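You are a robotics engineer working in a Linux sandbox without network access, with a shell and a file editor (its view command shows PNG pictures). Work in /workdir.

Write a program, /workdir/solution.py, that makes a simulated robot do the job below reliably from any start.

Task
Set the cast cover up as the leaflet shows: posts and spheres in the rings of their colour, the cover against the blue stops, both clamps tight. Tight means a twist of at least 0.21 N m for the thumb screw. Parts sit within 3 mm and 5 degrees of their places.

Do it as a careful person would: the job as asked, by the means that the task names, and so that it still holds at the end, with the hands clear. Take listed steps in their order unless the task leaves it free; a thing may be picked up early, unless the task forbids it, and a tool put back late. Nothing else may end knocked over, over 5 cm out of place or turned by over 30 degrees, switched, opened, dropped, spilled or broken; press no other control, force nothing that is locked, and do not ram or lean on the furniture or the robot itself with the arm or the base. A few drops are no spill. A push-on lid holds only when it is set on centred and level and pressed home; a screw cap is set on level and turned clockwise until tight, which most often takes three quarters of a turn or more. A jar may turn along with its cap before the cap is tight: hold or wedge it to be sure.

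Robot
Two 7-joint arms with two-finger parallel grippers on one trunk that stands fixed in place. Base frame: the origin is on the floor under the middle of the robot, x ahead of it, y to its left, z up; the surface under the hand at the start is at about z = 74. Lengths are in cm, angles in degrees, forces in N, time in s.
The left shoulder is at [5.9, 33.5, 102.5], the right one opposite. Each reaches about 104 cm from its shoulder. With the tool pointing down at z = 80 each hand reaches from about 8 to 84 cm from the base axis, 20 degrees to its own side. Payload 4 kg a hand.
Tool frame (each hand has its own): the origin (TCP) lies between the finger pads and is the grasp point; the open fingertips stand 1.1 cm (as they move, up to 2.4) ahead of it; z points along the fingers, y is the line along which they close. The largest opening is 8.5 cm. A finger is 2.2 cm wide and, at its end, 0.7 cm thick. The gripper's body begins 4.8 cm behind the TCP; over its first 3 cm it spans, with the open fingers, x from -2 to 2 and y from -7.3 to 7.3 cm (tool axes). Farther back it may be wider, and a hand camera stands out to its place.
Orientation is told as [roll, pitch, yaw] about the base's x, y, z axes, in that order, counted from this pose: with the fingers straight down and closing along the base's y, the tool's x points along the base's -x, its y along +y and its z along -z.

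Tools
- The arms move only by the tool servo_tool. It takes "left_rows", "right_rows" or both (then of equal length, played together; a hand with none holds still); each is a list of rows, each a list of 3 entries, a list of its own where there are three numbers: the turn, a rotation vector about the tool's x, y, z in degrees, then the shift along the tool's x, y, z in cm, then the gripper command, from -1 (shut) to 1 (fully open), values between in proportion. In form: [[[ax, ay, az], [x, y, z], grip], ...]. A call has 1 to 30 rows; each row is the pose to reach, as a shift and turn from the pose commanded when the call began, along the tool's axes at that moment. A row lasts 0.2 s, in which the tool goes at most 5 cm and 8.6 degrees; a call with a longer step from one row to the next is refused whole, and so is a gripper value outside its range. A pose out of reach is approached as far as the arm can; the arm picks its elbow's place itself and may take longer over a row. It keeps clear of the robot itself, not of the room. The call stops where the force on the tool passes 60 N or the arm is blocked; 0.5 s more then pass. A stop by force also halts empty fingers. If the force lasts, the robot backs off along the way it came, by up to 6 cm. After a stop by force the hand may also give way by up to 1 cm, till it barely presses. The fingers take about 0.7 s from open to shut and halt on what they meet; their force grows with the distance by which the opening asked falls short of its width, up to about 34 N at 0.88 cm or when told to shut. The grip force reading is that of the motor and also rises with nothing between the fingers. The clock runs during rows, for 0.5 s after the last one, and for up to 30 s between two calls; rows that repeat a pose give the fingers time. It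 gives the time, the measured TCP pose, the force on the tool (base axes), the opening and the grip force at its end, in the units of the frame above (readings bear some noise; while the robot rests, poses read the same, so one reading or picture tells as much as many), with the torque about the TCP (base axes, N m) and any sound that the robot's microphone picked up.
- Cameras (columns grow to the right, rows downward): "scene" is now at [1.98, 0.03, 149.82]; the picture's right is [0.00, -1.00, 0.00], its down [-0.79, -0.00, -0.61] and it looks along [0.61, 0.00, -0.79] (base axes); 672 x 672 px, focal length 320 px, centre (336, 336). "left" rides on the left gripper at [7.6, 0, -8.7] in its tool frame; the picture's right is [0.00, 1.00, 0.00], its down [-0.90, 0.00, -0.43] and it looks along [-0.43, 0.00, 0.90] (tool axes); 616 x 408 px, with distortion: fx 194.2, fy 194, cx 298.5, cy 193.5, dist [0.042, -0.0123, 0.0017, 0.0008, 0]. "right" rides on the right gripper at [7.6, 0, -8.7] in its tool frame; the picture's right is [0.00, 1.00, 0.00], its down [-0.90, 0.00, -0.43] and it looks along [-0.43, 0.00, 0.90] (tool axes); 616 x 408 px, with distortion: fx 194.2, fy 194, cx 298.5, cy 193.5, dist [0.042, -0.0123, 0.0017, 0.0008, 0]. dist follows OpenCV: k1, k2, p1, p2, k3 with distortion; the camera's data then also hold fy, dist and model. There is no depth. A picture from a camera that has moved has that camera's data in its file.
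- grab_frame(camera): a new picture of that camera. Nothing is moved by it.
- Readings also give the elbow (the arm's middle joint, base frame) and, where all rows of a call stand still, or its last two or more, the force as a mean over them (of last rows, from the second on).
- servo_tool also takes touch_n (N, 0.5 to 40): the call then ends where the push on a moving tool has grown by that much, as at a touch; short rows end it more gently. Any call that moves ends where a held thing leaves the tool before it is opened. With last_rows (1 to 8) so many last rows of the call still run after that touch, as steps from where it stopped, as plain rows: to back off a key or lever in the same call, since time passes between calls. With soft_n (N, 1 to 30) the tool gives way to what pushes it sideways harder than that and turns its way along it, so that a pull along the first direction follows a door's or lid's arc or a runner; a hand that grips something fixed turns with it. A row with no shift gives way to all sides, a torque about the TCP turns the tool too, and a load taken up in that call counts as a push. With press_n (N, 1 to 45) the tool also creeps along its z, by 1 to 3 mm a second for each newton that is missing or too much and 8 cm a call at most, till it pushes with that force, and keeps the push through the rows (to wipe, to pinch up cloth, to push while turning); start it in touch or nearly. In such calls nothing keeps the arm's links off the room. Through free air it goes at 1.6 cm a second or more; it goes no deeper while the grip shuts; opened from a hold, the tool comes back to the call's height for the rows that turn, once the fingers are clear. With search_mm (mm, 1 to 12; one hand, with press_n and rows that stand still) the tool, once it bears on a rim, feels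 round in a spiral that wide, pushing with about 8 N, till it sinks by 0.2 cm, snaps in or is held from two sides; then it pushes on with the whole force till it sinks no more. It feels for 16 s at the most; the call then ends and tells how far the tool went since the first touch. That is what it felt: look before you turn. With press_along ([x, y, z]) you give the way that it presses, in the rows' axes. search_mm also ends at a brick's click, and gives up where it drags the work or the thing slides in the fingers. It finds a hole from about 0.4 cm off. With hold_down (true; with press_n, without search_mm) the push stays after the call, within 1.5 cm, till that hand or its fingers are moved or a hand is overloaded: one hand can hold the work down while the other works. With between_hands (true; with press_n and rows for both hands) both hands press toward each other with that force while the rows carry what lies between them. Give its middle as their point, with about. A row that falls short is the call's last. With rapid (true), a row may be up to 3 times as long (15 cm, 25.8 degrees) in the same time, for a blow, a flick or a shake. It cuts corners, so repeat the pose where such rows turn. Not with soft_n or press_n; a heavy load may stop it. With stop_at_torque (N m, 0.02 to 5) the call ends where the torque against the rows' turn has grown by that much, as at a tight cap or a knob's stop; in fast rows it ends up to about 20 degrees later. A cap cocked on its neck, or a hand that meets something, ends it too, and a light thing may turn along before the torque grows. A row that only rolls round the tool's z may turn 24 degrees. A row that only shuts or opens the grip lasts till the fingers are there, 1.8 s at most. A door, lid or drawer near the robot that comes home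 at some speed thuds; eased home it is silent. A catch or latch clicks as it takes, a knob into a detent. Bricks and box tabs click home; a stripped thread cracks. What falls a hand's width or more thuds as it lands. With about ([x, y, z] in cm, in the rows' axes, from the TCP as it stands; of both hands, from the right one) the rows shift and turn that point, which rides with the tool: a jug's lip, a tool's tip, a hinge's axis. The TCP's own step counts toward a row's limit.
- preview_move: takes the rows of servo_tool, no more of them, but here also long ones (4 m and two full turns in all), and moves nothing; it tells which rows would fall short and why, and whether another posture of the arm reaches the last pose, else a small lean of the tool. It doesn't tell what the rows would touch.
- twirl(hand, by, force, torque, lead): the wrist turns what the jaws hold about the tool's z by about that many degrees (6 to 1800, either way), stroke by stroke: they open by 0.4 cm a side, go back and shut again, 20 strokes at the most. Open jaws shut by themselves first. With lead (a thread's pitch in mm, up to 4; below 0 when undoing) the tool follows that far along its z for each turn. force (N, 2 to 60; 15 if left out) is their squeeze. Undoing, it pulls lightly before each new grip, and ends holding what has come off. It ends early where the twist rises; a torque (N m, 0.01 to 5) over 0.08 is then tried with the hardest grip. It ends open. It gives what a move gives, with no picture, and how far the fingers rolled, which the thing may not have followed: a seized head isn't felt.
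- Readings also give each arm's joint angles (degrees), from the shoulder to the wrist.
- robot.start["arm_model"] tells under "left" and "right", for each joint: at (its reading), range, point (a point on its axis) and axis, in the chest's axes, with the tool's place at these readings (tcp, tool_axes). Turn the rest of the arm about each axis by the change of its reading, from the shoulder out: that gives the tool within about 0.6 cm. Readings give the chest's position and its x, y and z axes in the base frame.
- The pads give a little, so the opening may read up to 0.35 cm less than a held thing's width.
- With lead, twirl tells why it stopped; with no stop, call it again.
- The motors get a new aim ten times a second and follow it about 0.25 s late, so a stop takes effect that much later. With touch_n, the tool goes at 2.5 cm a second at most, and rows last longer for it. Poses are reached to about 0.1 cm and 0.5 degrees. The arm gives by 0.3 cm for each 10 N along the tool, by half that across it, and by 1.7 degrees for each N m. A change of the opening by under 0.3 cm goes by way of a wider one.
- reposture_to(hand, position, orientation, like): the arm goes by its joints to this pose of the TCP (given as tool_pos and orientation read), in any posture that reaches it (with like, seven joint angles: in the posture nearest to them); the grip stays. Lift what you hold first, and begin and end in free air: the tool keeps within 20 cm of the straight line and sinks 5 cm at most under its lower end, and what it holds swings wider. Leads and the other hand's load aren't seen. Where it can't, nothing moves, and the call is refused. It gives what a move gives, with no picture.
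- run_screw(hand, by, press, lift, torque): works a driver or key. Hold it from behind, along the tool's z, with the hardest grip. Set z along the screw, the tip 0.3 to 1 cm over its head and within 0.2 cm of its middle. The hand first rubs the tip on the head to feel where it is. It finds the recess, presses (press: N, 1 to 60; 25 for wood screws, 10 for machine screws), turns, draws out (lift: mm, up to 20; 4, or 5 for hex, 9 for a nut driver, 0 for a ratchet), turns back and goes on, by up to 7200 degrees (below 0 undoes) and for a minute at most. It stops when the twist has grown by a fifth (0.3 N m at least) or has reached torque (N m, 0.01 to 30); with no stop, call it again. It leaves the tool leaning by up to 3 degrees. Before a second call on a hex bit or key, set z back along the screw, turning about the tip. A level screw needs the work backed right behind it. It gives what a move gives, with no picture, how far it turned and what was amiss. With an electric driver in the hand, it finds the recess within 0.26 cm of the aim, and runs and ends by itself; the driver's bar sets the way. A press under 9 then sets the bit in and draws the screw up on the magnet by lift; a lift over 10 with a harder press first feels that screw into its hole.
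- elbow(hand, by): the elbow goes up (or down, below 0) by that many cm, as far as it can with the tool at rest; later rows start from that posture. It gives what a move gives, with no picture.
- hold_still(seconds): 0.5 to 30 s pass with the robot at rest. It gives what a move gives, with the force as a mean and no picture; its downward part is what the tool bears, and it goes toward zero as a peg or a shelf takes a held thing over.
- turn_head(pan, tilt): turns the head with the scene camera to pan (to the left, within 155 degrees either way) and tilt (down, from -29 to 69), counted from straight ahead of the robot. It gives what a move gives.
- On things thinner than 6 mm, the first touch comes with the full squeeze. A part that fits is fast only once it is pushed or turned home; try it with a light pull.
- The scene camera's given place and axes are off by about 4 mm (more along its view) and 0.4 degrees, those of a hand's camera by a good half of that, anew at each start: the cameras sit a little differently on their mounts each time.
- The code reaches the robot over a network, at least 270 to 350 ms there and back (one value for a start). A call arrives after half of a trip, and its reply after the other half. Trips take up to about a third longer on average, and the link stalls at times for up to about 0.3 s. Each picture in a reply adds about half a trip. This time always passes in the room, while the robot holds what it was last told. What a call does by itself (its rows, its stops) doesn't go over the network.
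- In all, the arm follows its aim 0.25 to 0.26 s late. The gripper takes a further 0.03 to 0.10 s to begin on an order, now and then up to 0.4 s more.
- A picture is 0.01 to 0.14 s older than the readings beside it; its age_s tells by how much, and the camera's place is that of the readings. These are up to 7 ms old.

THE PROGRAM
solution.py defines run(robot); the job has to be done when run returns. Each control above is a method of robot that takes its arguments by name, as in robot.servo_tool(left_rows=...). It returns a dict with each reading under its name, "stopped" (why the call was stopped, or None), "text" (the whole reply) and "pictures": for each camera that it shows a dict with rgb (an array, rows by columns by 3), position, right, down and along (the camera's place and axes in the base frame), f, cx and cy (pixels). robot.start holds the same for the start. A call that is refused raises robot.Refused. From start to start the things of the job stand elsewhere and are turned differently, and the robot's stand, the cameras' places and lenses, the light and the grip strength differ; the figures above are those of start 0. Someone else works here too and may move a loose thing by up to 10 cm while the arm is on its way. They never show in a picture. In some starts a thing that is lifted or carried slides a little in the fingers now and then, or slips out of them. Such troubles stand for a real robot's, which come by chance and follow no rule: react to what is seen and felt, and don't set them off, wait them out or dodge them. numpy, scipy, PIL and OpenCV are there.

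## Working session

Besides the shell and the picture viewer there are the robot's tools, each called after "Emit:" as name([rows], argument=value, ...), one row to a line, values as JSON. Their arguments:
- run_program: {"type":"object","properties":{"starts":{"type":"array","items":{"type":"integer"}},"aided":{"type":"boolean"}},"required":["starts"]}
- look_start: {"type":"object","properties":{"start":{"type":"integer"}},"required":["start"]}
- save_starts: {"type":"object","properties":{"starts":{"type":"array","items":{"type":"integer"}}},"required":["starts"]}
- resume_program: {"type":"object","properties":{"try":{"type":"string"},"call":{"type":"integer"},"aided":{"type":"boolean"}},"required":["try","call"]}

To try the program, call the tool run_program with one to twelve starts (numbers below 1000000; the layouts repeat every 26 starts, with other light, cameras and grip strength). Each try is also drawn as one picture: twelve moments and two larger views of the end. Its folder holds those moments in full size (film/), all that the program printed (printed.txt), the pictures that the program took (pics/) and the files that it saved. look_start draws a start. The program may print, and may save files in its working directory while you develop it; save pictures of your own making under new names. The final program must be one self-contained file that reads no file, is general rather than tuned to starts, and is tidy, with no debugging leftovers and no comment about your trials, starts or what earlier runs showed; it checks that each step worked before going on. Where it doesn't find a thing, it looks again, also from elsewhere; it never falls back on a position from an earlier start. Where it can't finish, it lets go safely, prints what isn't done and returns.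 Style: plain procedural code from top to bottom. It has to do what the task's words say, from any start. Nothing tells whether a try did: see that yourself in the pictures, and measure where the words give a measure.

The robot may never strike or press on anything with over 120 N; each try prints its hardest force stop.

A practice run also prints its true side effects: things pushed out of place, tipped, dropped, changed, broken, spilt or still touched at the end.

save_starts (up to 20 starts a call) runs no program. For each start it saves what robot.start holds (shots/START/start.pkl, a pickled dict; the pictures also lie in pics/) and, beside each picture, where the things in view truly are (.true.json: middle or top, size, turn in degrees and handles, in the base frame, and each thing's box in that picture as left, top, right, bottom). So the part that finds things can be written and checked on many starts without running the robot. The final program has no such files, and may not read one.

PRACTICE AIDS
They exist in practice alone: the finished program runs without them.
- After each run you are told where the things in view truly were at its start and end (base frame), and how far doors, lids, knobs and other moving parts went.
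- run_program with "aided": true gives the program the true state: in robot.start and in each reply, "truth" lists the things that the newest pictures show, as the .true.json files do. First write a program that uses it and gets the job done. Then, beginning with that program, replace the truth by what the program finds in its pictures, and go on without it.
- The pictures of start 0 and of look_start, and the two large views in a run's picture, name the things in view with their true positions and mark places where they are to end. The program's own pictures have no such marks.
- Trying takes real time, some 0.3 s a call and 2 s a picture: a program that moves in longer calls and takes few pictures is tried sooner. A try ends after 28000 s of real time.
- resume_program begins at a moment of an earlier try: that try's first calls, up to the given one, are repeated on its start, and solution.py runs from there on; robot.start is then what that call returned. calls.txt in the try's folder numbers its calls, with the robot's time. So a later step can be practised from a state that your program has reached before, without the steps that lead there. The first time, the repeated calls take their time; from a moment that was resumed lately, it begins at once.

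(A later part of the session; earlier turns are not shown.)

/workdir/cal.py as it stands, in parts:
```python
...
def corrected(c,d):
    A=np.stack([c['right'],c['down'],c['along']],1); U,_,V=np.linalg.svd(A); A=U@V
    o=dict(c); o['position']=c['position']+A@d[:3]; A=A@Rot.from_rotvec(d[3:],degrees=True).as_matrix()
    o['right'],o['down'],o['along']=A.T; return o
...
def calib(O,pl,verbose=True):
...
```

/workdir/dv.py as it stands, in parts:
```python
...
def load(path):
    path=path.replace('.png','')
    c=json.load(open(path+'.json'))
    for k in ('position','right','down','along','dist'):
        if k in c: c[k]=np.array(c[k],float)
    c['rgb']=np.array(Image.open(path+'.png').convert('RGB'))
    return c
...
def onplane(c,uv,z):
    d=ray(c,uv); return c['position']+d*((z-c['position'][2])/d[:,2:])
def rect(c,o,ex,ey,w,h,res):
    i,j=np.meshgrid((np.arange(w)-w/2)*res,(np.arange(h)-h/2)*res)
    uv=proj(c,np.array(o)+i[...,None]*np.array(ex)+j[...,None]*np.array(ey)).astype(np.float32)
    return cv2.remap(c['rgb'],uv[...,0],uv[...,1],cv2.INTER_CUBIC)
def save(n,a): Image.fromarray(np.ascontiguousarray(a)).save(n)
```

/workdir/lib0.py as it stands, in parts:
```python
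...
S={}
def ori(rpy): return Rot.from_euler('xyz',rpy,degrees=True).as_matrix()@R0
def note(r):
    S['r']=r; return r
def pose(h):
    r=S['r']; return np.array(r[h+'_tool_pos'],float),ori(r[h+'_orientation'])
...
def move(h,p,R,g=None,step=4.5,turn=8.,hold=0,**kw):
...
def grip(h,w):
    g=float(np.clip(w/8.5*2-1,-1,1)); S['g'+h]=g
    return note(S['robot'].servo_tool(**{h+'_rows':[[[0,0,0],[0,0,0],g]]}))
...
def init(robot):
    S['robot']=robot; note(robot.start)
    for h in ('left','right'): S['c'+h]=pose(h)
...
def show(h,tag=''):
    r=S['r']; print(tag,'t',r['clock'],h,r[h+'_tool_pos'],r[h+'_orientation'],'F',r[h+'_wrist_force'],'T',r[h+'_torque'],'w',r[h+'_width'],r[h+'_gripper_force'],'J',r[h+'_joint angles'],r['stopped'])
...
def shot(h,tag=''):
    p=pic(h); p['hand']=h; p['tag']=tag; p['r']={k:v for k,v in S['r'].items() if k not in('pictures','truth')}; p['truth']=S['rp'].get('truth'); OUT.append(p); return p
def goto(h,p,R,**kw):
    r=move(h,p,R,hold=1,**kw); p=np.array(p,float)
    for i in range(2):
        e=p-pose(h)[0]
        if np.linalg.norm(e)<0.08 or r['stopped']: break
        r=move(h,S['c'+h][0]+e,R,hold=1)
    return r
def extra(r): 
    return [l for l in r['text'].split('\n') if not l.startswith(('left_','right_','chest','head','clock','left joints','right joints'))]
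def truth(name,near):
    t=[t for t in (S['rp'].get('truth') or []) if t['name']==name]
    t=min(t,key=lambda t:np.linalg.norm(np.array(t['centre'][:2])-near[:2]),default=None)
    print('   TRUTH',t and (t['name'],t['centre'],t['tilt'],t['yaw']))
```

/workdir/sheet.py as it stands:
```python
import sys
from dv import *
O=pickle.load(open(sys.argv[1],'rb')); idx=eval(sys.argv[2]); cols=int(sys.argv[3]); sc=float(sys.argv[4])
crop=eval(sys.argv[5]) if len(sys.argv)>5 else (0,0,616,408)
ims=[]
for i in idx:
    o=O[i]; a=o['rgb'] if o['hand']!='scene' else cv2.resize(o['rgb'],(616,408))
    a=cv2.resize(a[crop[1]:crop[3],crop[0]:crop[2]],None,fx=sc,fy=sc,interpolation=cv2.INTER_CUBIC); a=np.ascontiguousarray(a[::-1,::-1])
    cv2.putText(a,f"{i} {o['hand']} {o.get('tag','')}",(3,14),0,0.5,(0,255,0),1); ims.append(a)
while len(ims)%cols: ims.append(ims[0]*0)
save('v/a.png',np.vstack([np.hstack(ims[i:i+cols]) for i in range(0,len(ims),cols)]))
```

```bash
cd /workdir; d=$(ls -d runs/* | tail -1); cat > gs.py <<'E'
from dv import *
import sys
from scipy.spatial.transform import Rotation as Rot
O=pickle.load(open(sys.argv[1],'rb'))
ims=[]
for i in [1,3,5,4,6,7]:
    o=O[i] if i<8 else None
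    r=o['r']; p=np.array(r['left_tool_pos']); R=Rot.from_euler('xyz',r['left_orientation'],degrees=True).as_matrix()@np.diag([-1.,1,-1])
    ex=R[:,0] if abs(R[0,0])>0.5 else R[:,1]
    im=rect(o,p+R[:,2]*-8,ex,R[:,2],600,640,0.04); im=(255*(im/255)**0.6).astype(np.uint8)
    for k in range(-12,13,2): cv2.line(im,(300+k*25,0),(300+k*25,640),(0,255,0) if k else (255,0,0),1)
    for k in range(-20,5,2): cv2.line(im,(0,520+k*25),(600,520+k*25),(0,255,0) if k else (255,0,0),1)
    cv2.putText(im,o['tag'],(3,14),0,0.5,(255,255,0),1);ims.append(im)
save('v/a.png',np.vstack([np.hstack(ims[:3]),np.hstack(ims[3:])]))
E
python3 gs.py $d/out.pkl
```

```text
(no output)
```

View /workdir/v/a.png

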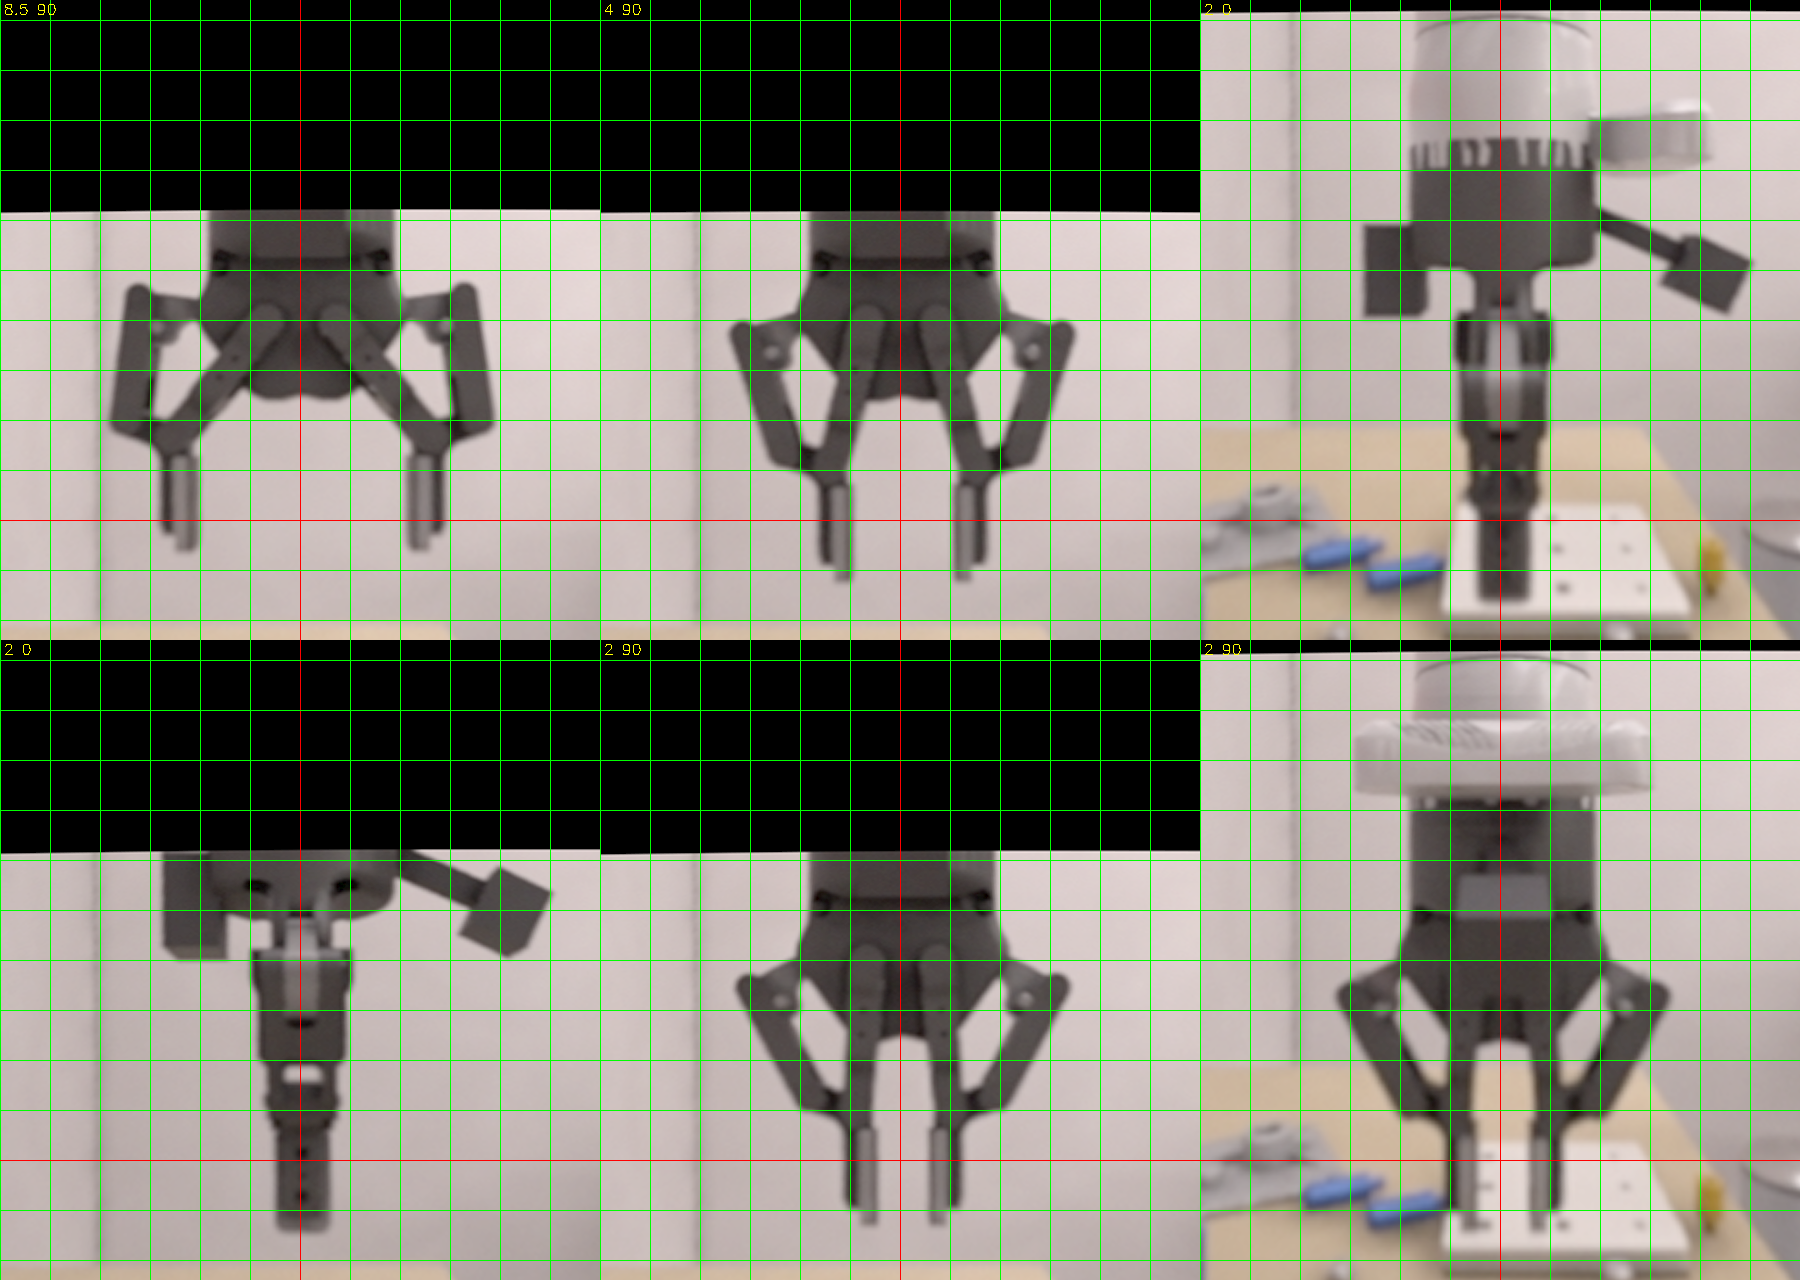

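```bash
cd /workdir; d=$(ls -d runs/* | tail -1); python3 sheet.py $d/out.pkl "range(8,20)" 4 1.9 "(175,0,425,270)"
```

```text
(no output)
```

View /workdir/v/a.png

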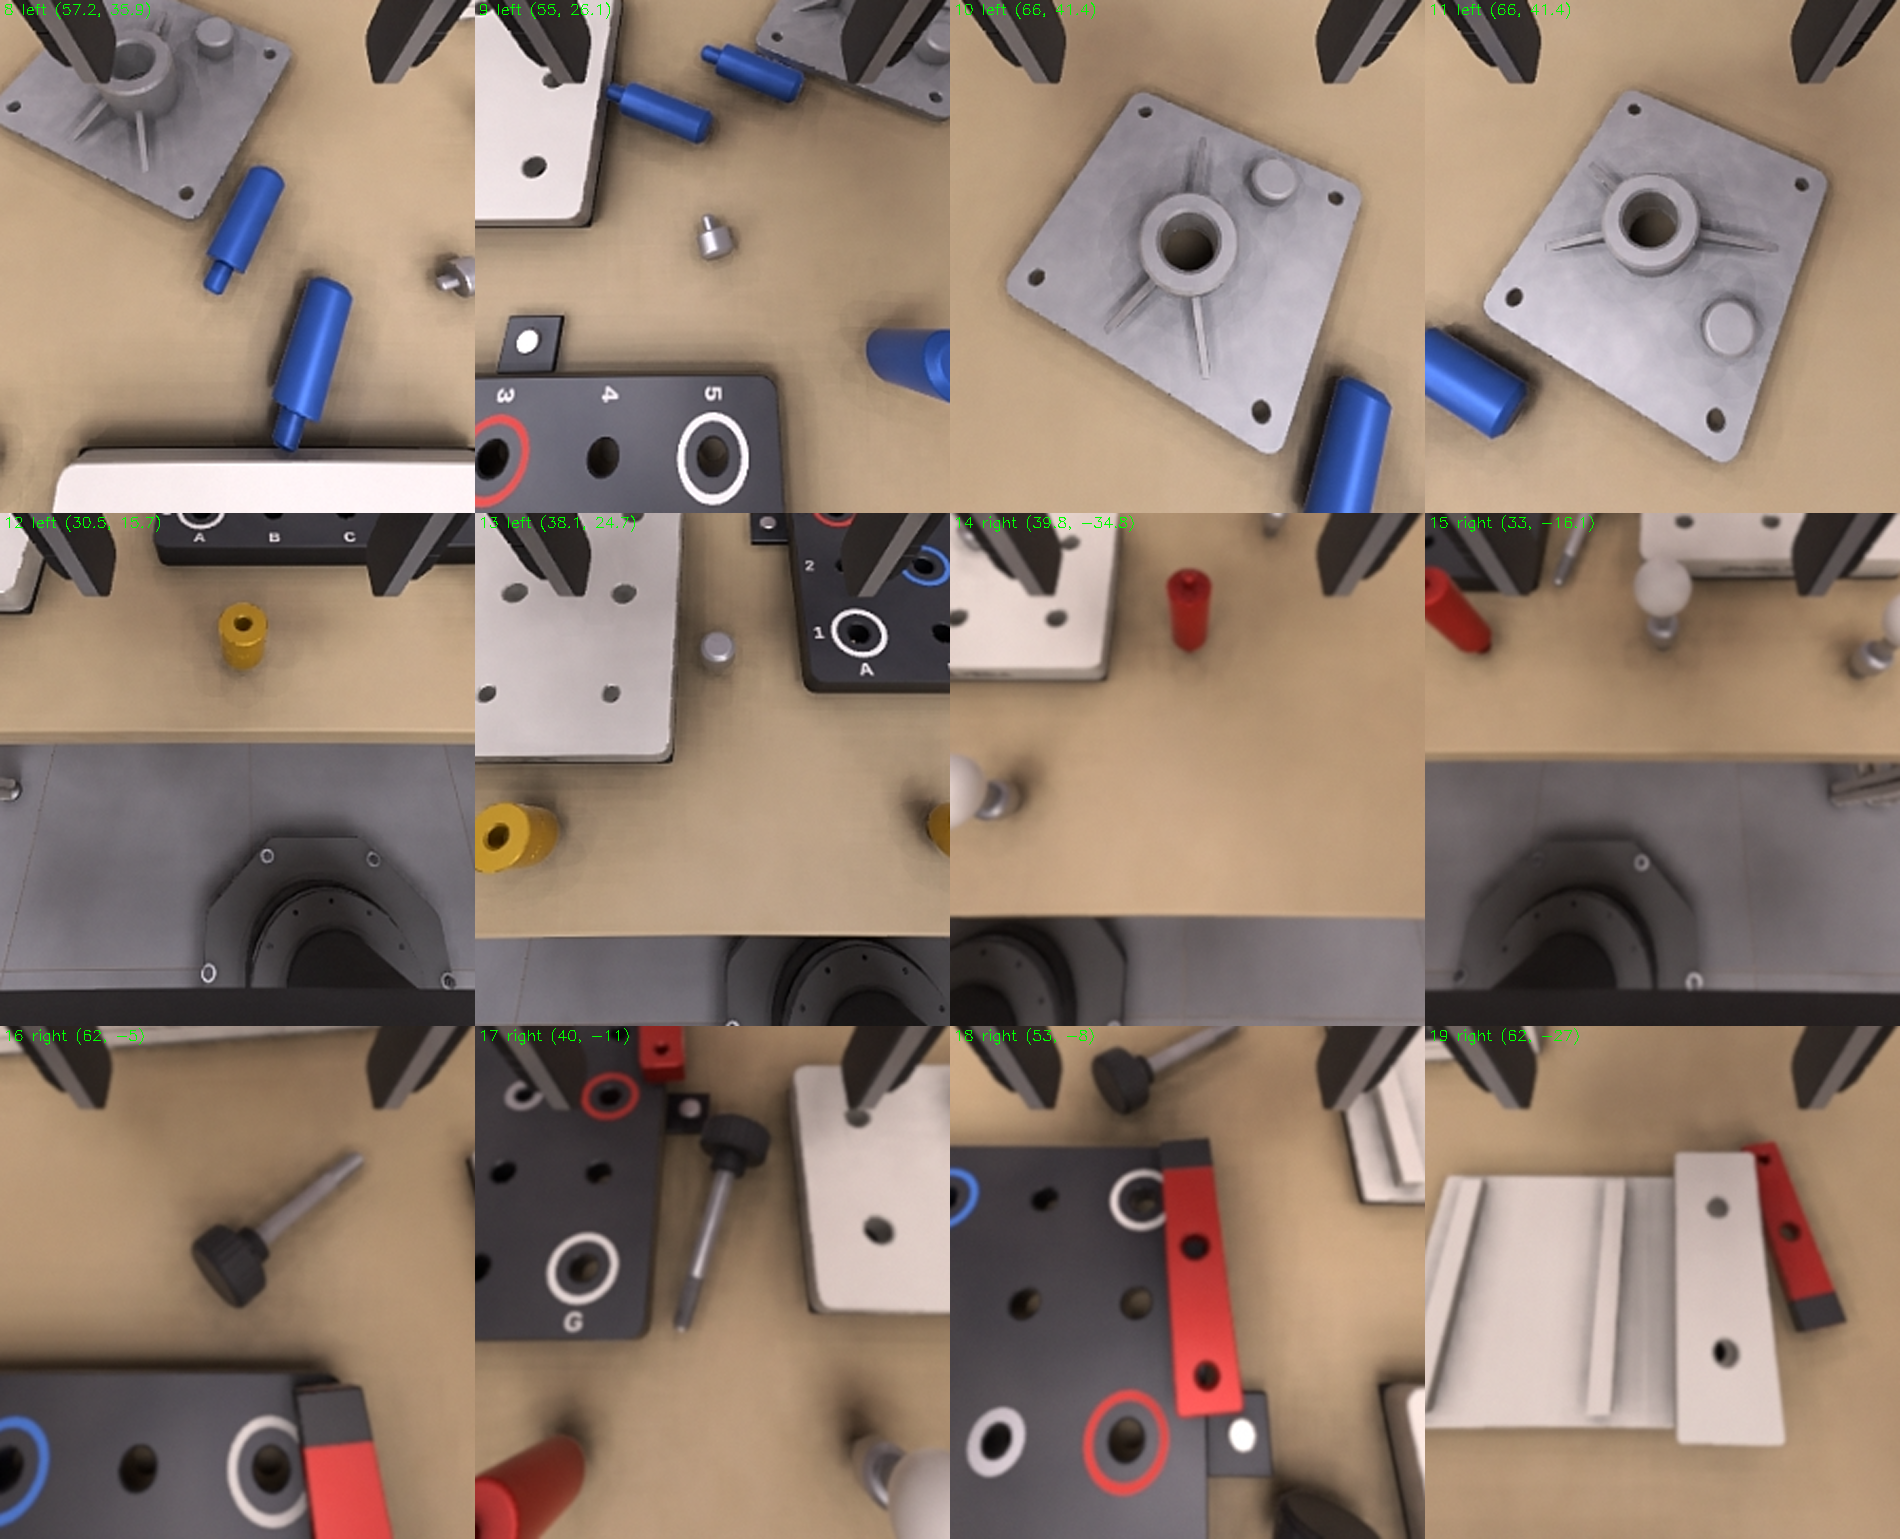

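```bash
cd /workdir; cat > gs2.py <<'E'
from cal import *
np.set_printoptions(suppress=True,linewidth=200,precision=2)
O=pickle.load(open('runs/008_start1/out.pkl','rb')); O1=pickle.load(open('runs/006_start1/survey.pkl','rb'))
x=calib(O1+O[8:],np.array([47,6,75.6,0,4.0]),False); 
# pin the plate height
dz=75.6-x[2]; D={'left':x[5:11]+np.r_[0,-0.43*dz,-0.9*dz,0,0,0],'right':x[11:17]+np.r_[0,-0.43*dz,-0.9*dz,0,0,0]}
T={}
for o in O+O1:
    for t in o['truth'] or []: T[t['name'],tuple(t['centre'])]=t
for t in T.values():
    if t['name'] in('thumb screw','clamp strap'): print(t)
def g(o,c,ang,w,h,res,tilt=0):
    o=corrected(o,D[o['hand']]); a=np.radians(ang); ex=np.array([np.cos(a)*np.cos(tilt),np.sin(a)*np.cos(tilt),np.sin(tilt)]); 
    v=np.array(c)-o['position']; ey=np.cross(v,ex) if h<400 else np.array([np.sin(a),-np.cos(a),0]); ey/=np.linalg.norm(ey)
    im=rect(o,c,ex,ey,w,h,res); im=(255*(im/255)**0.7).astype(np.uint8); n=1/res; ov=im.copy()
    for k in range(-12,13):
        cv2.line(ov,(int(w/2+k*n),0),(int(w/2+k*n),h),(0,255,0) if k else (255,0,0),1); cv2.line(ov,(0,int(h/2+k*n)),(w,int(h/2+k*n)),(0,255,0) if k else (255,0,0),1)
    return (im*0.65+ov*0.35).astype(np.uint8)
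if __name__=='__main__':
    sc=[t for t in T.values() if t['name']=='thumb screw']
    O0=pickle.load(open('runs/006_start0/survey.pkl','rb'))
    a=[g(O[8],[51.8,33.1,75],-24,900,300,1/90),g(O[9],[55,26.1,74.8],106,900,300,1/150),g(O[17],min(sc,key=lambda t:t['centre'][0])['centre'],min(sc,key=lambda t:t['centre'][0])['yaw']+90,900,300,1/90,0.15),g(O[16],max(sc,key=lambda t:t['centre'][0])['centre'],max(sc,key=lambda t:t['centre'][0])['yaw']+90,900,300,1/90,0.15)]
    b=[g(O[10],[66,41.4,74.6],-117,900,900,1/60),g(O[10],[66,41.4,77.5],-117,900,900,1/60)]
    save('v/a.png',np.vstack([np.hstack(a[:2]),np.hstack(a[2:]),np.hstack(b)]))
E
python3 gs2.py
```

```text
{'name': 'clamp strap', 'centre': [63.6, -33.0, 74.6], 'size': [9.4, 2.0, 1.2], 'yaw': 12.0, 'tilt': 0, 'foot_top_z': [74.0, 75.2]}Traceback (most recent call last):
  File "/workdir/gs2.py", line 22, in <module>
    a=[g(O[8],[51.8,33.1,75],-24,900,300,1/90),g(O[9],[55,26.1,74.8],106,900,300,1/150),g(O[17],min(sc,key=lambda t:t['centre'][0])['centre'],min(sc,key=lambda t:t['centre'][0])['yaw']+90,900,300,1/90,0.15),g(O[16],max(sc,key=lambda t:t['centre'][0])['centre'],max(sc,key=lambda t:t['centre'][0])['yaw']+90,900,300,1/90,0.15)]
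                                                                                                ~~~^^^^^^^^^^^^^^^^^^^^^^^^^^^^^^^^
ValueError: min() iterable argument is empty
```

View /workdir/v/a.png

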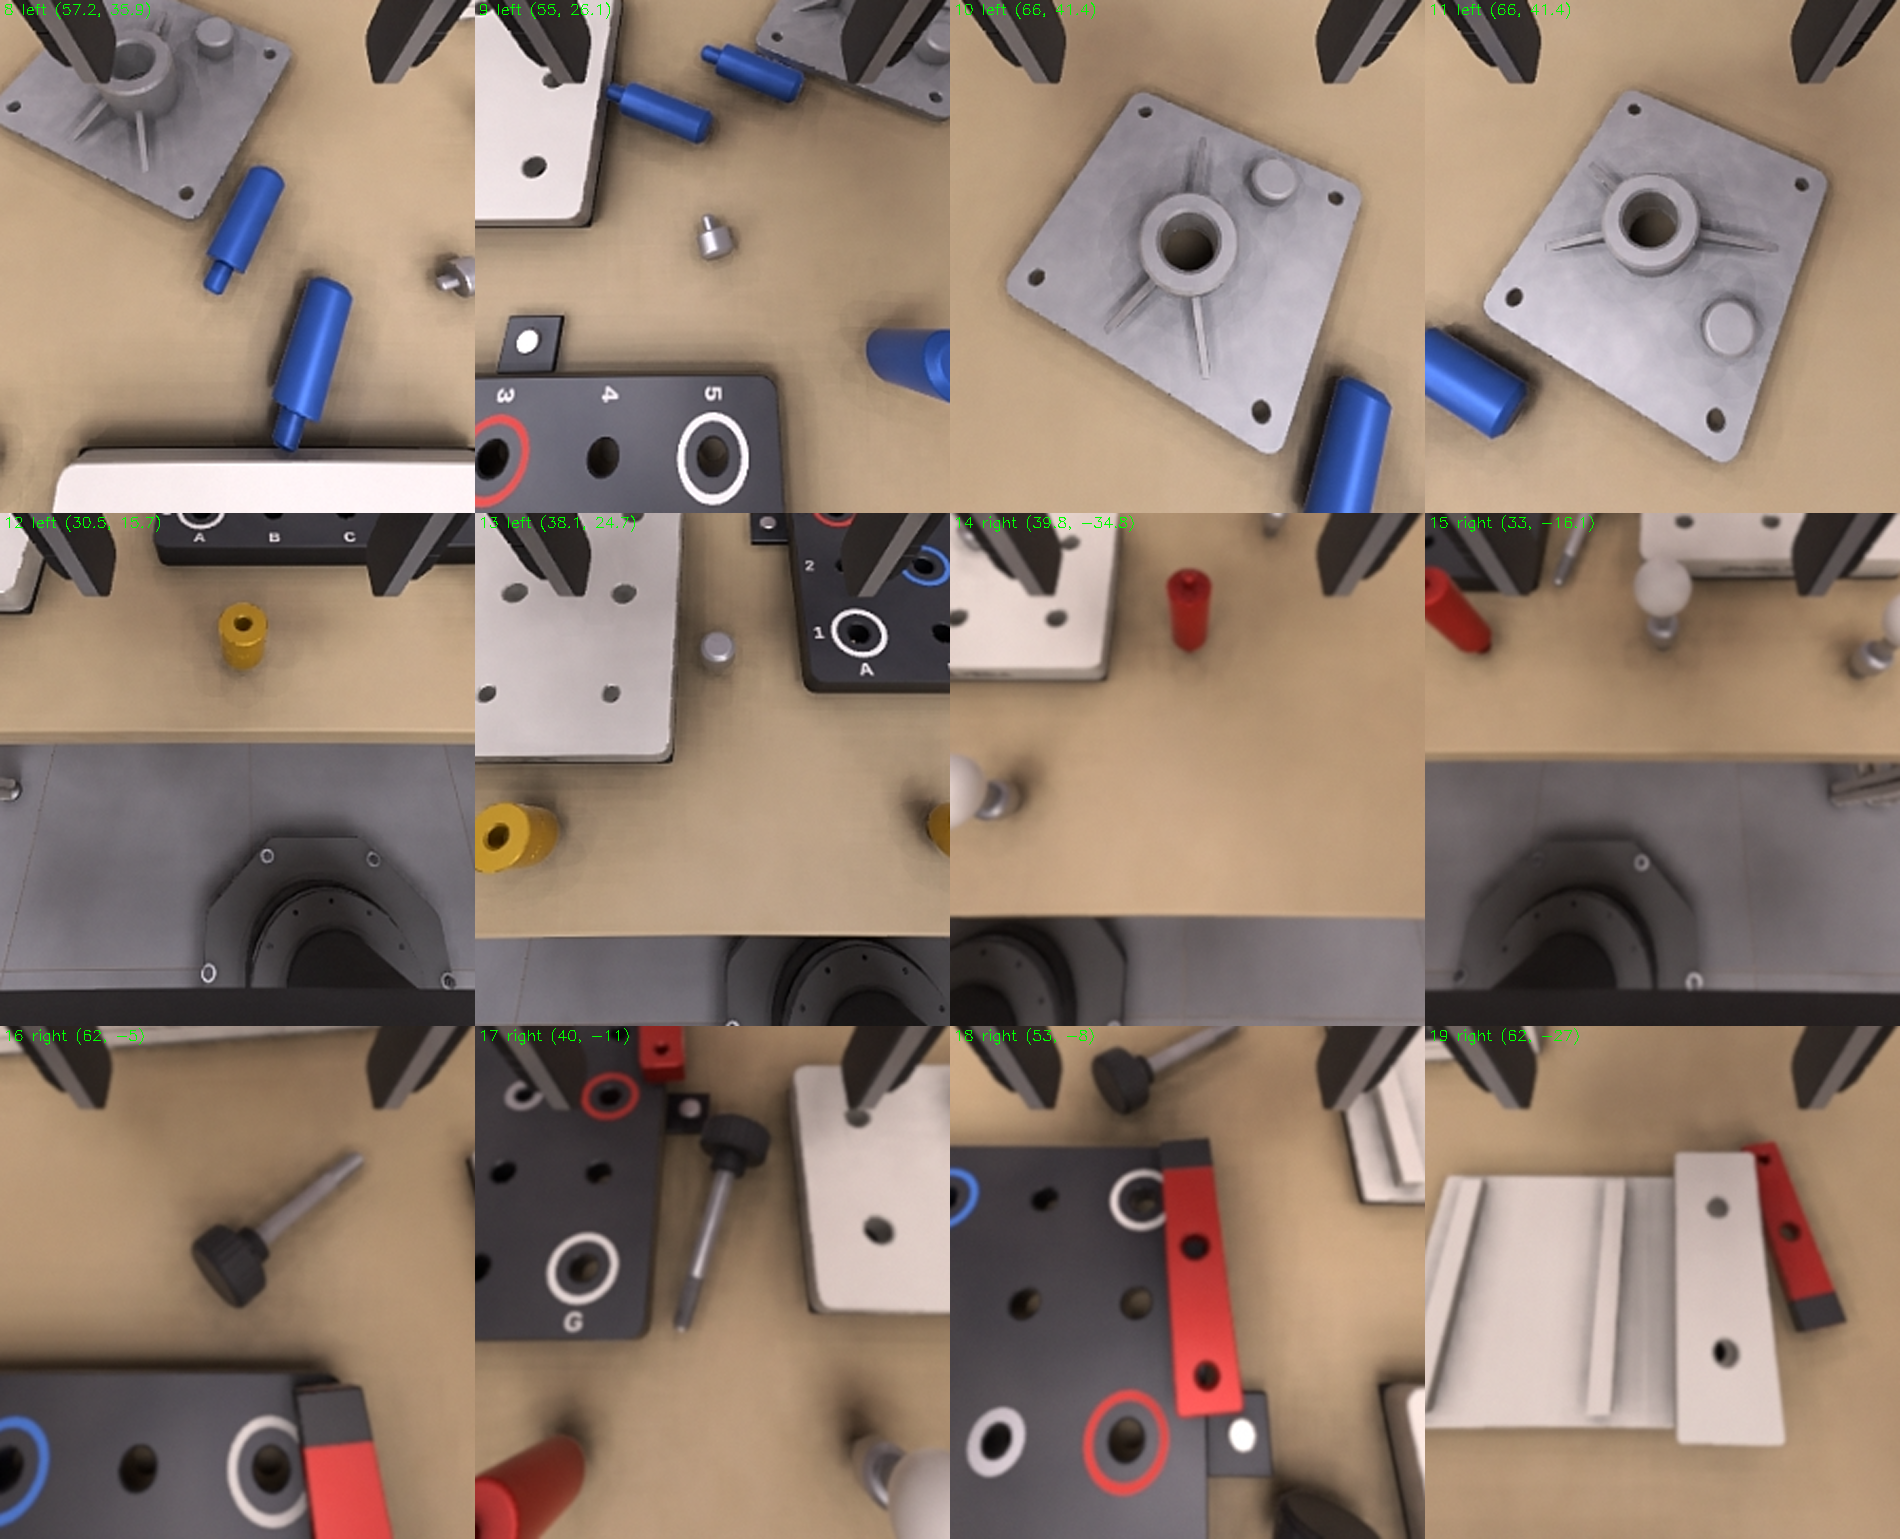

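```bash
cd /workdir; python3 - <<'E'
from gs2 import *
def ln(o,a,za,b,zb,k=90):
    c=corrected(o,D[o['hand']]); A=onplane(c,[a],za)[0];B=onplane(c,[b],zb)[0]; d=B-A; print(A,B,np.linalg.norm(d))
    return g(o,(A+B)/2,np.degrees(np.arctan2(d[1],d[0])),900,300,1/k,np.arcsin(d[2]/np.linalg.norm(d)))
O0=pickle.load(open('runs/007_start1/out.pkl','rb'))
a=[g(O[8],[51.8,33.1,75],-24,900,300,1/90),g(O[9],[55,26.1,74.8],106,900,300,1/150),ln(O[17],(316,110),74.35,(288.2,210),75.45),ln(O[16],(234.5,199.5),74.35,(305,144.2),75.45),
 g(O[17],[39.8,-34.8,77.3],0,900,300,1/90,np.pi/2)*0+g(O[14],[39.8,-34.8,77.3],0,900,300,1/90,np.pi/2), g(O[19],[63.6,-33,75.2],12,900,401,1/90)[50:350]]
b=[g(O[10],[66,41.4,74.6],-117,900,900,1/60),g(O[10],[66,41.4,77.5],-117,900,900,1/60)]
save('v/a.png',np.vstack([np.hstack(a[:2]),np.hstack(a[2:4]),np.hstack(a[4:]),np.hstack(b)]))
E
```

```text
{'name': 'clamp strap', 'centre': [63.6, -33.0, 74.6], 'size': [9.4, 2.0, 1.2], 'yaw': 12.0, 'tilt': 0, 'foot_top_z': [74.0, 75.2]}
[36.8  -9.78 74.35] [ 44.6  -11.89  75.45] 8.159616276805778
[ 66.02 -10.67  74.35] [60.95 -4.61 75.45] 7.979263408739325
```

View /workdir/v/a.png

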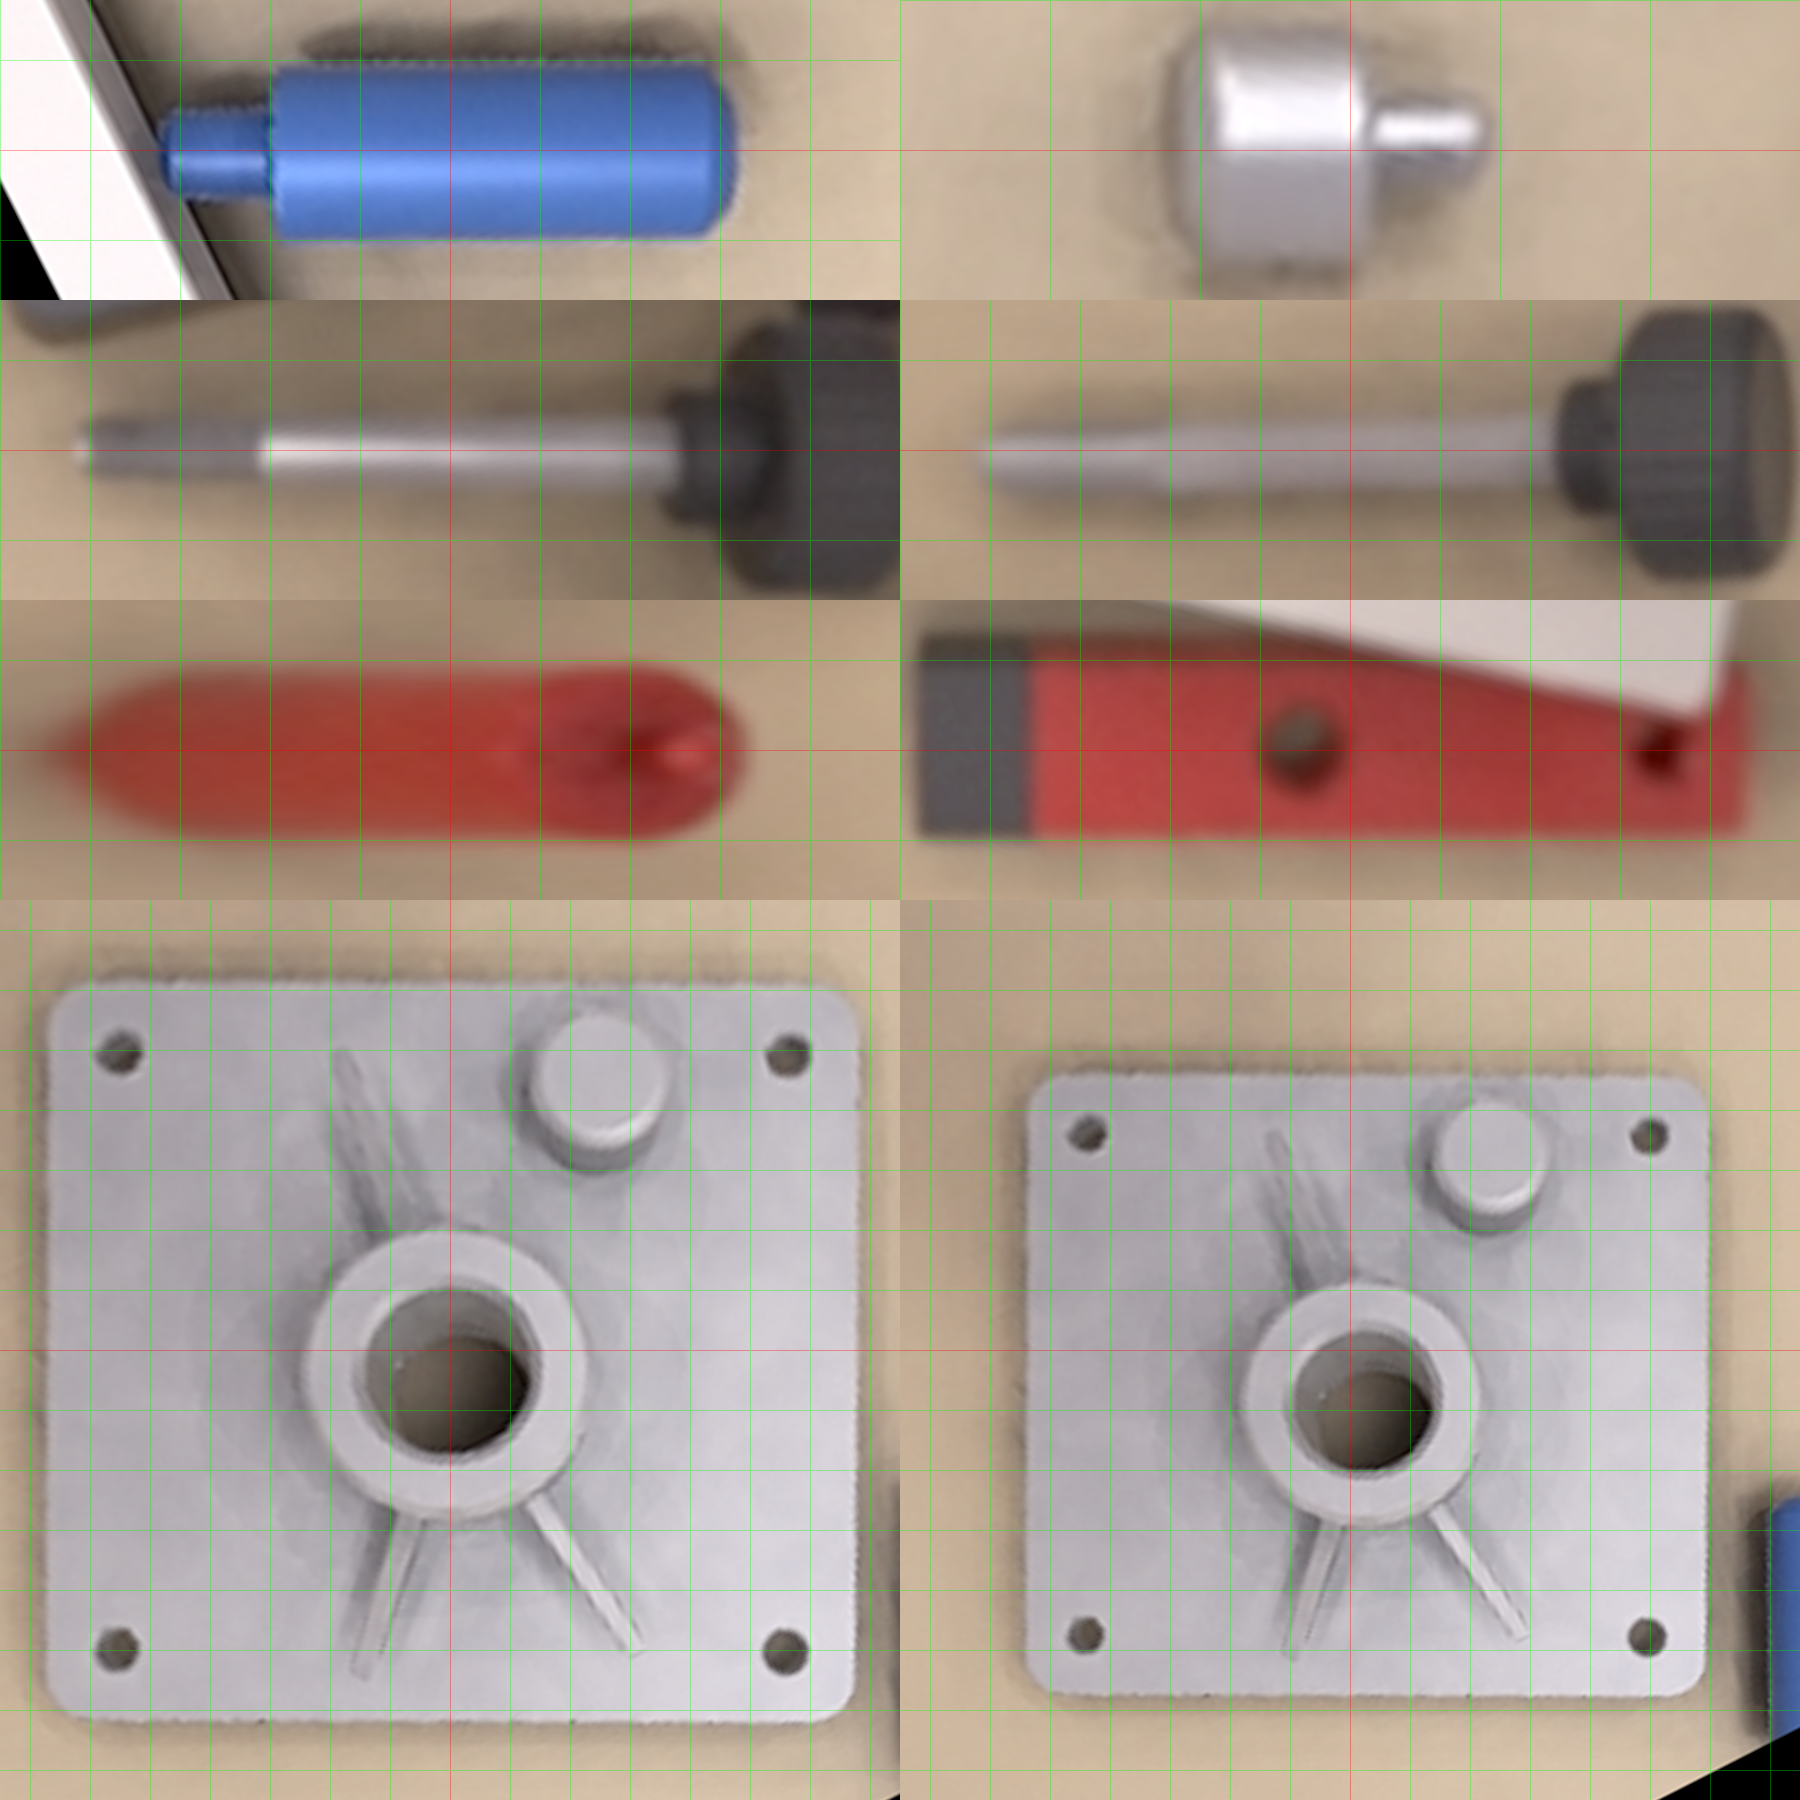

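```bash
cd /workdir; cat > e5.py <<'E'
def brief(h,tag,t0,ref):
    r=S['r']; print(tag,'dt %.1f'%(r['clock']-t0),(pose(h)[0]-ref).round(2),'F',r[h+'_wrist_force'],(r['stopped'] or '')[24:62],[l for l in extra(r) if 'went' in l])
def run(robot):
    init(robot); R=ori([0,0,0])
    np.set_printoptions(suppress=True)
    for h,name,xy,z,hole,peg in [('left','standoff',[30.5,15.7],78.65,[43,10],1.3),('right','datum sphere',[33.0,-16.1],81.0,[39,-6],1.3)]:
        move(h,[*xy,92],R,g=0.0)
        goto(h,[*xy,z+4],R); goto(h,[*xy,z],R); p=pose(h)[0]; grip(h,0); show(h,'shut')
        ref=np.array([hole[0]+p[0]-xy[0],hole[1]+p[1]-xy[1],p[2]+1.6-peg])
        move(h,[*xy,92],R); move(h,[*hole,92],R)
        for m in 'ABC':
            for off in ([0,0],[0.13,0],[0,0.2],[-0.3,0]):
                goto(h,ref+[*off,peg+0.3],R); t0=S['r']['clock']; e=(pose(h)[0]-ref).round(2); g=S['g'+h]
                if m=='A': move(h,S['c'+h][0]-[0,0,peg+0.6],R,step=0.3,touch_n=12)
                if m=='B': move(h,S['c'+h][0]-[0,0,peg+0.6],R,step=0.3,touch_n=12,soft_n=2)
                if m=='C': note(robot.servo_tool(**{h+'_rows':[[[0,0,0],[0,0,0],g]]*8},press_n=10))
                brief(h,f'{m} {e}',t0,ref)
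                S['c'+h]=pose(h); move(h,[*pose(h)[0][:2],ref[2]+peg+1],R)
            shot(h);truth(name,np.array(hole))
        goto(h,ref+[0,0,peg+0.3],R); note(robot.servo_tool(**{h+'_rows':[[[0,0,0],[0,0,0],g]]*8},press_n=10)); S['c'+h]=pose(h); grip(h,4); move(h,[*hole,95],R); move(h,[40,40 if h=='left' else -40,100],R)
    h='left'; rng=np.random.default_rng(0)
    for k in range(8):
        p=np.array([45,25,92])+rng.uniform(-1,1,3)*[15,15,3]; Rk=ori([0,rng.uniform(-20,20),rng.uniform(0,120)])
        move(h,p+[0,0,3],Rk); out=[(pose(h)[0]-p-[0,0,3]).round(2)]
        move(h,p,Rk,step=0.6 if k%2 else 3,hold=1); out.append((pose(h)[0]-p).round(2))
        for i in range(3):
            move(h,S['c'+h][0]+p-pose(h)[0],Rk,hold=1); out.append((pose(h)[0]-p).round(2))
        print(*out,Rot.from_matrix(pose(h)[1]@Rk.T).as_rotvec(degrees=True).round(1))
    print('.'*1500)
E
cat lib0.py e5.py > solution.py
```

```text
(no output)
```

Emit:
run_program(starts=[1], aided=true)

```text
start 1: the program ran to its end; ended at 277 s after 181 calls; force stops 0; side effects: none; picture: runs/009_start1/film.png
truly, at the start (base frame, cm): standoff middle [30.5, 15.7, 75.9], turned 8.0 degrees; rest button middle [48.2, 45.7, 75.0], turned 82.0 degrees; standoff middle [30.4, 31.7, 75.9], turned -121.0 degrees; rest button middle [38.1, 24.7, 75.0], turned -1.0 degrees; standoff middle [33.0, 1.6, 75.9], turned -130.0 degrees; rest button middle [55.0, 26.1, 74.8], turned 16.0 degrees; stop post middle [57.2, 35.9, 75.0], turned 64.0 degrees; stop post middle [51.8, 33.1, 75.0], turned -114.0 degrees; stop post middle [62.3, 21.2, 77.1], turned 69.0 degrees; datum sphere middle [33.0, -16.1, 77.3], turned -115.0 degrees; datum sphere middle [48.2, -40.1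, 77.3], turned -159.0 degrees; datum sphere middle [45.6, -22.5, 78.0], turned -90.0 degrees; datum sphere middle [31.3, -26.5, 77.3], turned -46.0 degrees; cast gearbox cover middle [66.0, 41.4, 75.7], turned -117.0 degrees; heel pillar middle [39.8, -34.8, 77.3], turned 166.0 degrees; clamp strap middle [63.6, -33.0, 74.6], turned 12.0 degrees
truly, at the end (base frame, cm): standoff middle [43.0, 10.0, 76.2], turned 9.0 degrees; rest button middle [48.2, 45.7, 75.0], turned 82.0 degrees; standoff middle [30.4, 31.7, 75.9], turned -121.0 degrees; rest button middle [38.1, 24.7, 75.0], turned -1.0 degrees; standoff middle [33.0, 1.6, 75.9], turned -130.0 degrees; rest button middle [55.0, 26.1, 74.8], turned 16.0 degrees; stop post middle [57.2, 35.9, 75.0], turned 64.0 degrees; stop post middle [51.8, 33.1, 75.0], turned -114.0 degrees; stop post middle [62.3, 21.2, 77.1], turned 69.0 degrees; datum sphere middle [38.7, -5.8, 76.6], turned -89.0 degrees; datum sphere middle [48.2, -40.1, 77.3], turned -159.0 degrees; datum sphere middle [45.6, -22.5, 78.0], turned -90.0 degrees; datum sphere middle [31.3, -26.5, 77.3], turned -46.0 degrees; cast gearbox cover middle [66.0, 41.4, 75.7], turned -117.0 degrees; heel pillar middle [39.8, -34.8, 77.3], turned 166.0 degrees; clamp strap middle [63.6, -33.0, 74.6], turned 12.0 degrees
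  []
   TRUTH ('datum sphere', [38.0, -6.1, 79.5], 21, -113.0)
[-0.26  0.31 -0.7 ] [-0.21  0.21 -0.76] [-0.1   0.01  0.02] [ 0.07 -0.    0.04] [ 0.06 -0.    0.04] [-0.1  0.1  0.6]
[-0.28  0.5  -0.76] [-0.28  0.32 -0.77] [-0.04  0.04  0.06] [-0.05  0.05 -0.07] [ 0.05 -0.05  0.05] [-0.3  0.2  0.2]
[-0.06  0.27 -0.55] [-0.07  0.26 -0.63] [-0.01 -0.03 -0.  ] [ 0.   -0.01 -0.02] [ 0.   -0.01 -0.01] [-0.3  0.2  0.5]
[-0.46  0.18 -0.5 ] [-0.33  0.1  -0.7 ] [-0.05  0.08  0.05] [ 0.06 -0.02  0.04] [ 0.03 -0.03 -0.04] [-0.2  0.1  0.3]
[ 0.06  0.11 -0.63] [-0.08  0.2  -0.64] [-0.01 -0.01  0.03] [-0.01 -0.01  0.02] [-0.01 -0.01  0.02] [-0.2  0.2  0.1]
[-0.36  0.42 -0.74] [-0.33  0.24 -0.76] [-0.1   0.01  0.08] [-0.    0.   -0.06] [-0.01  0.03  0.06] [-0.1  0.   0.3]
[-0.13  0.33 -0.52] [-0.18  0.15 -0.62] [-0.01  0.07  0.02] [-0.02 -0.03 -0.  ] [-0.03 -0.03 -0.  ] [-0.1  0.4  0.4]
[-0.22  0.11 -0.78] [-0.21  0.2  -0.63] [ 0.06 -0.03  0.01] [ 0.05  0.08 -0.02] [-0.07 -0.04 -0.03] [-0.2  0.2  0.5]
.........................................................................................................................................................................................................................................................................................................................................................................................................................................................................................................................................................................................................................................................................................................................................................................................................................................................................................................................................................................................................................................................................................................................................................................................................................................................................................................................................................................................................................................................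...................................................................................................
```

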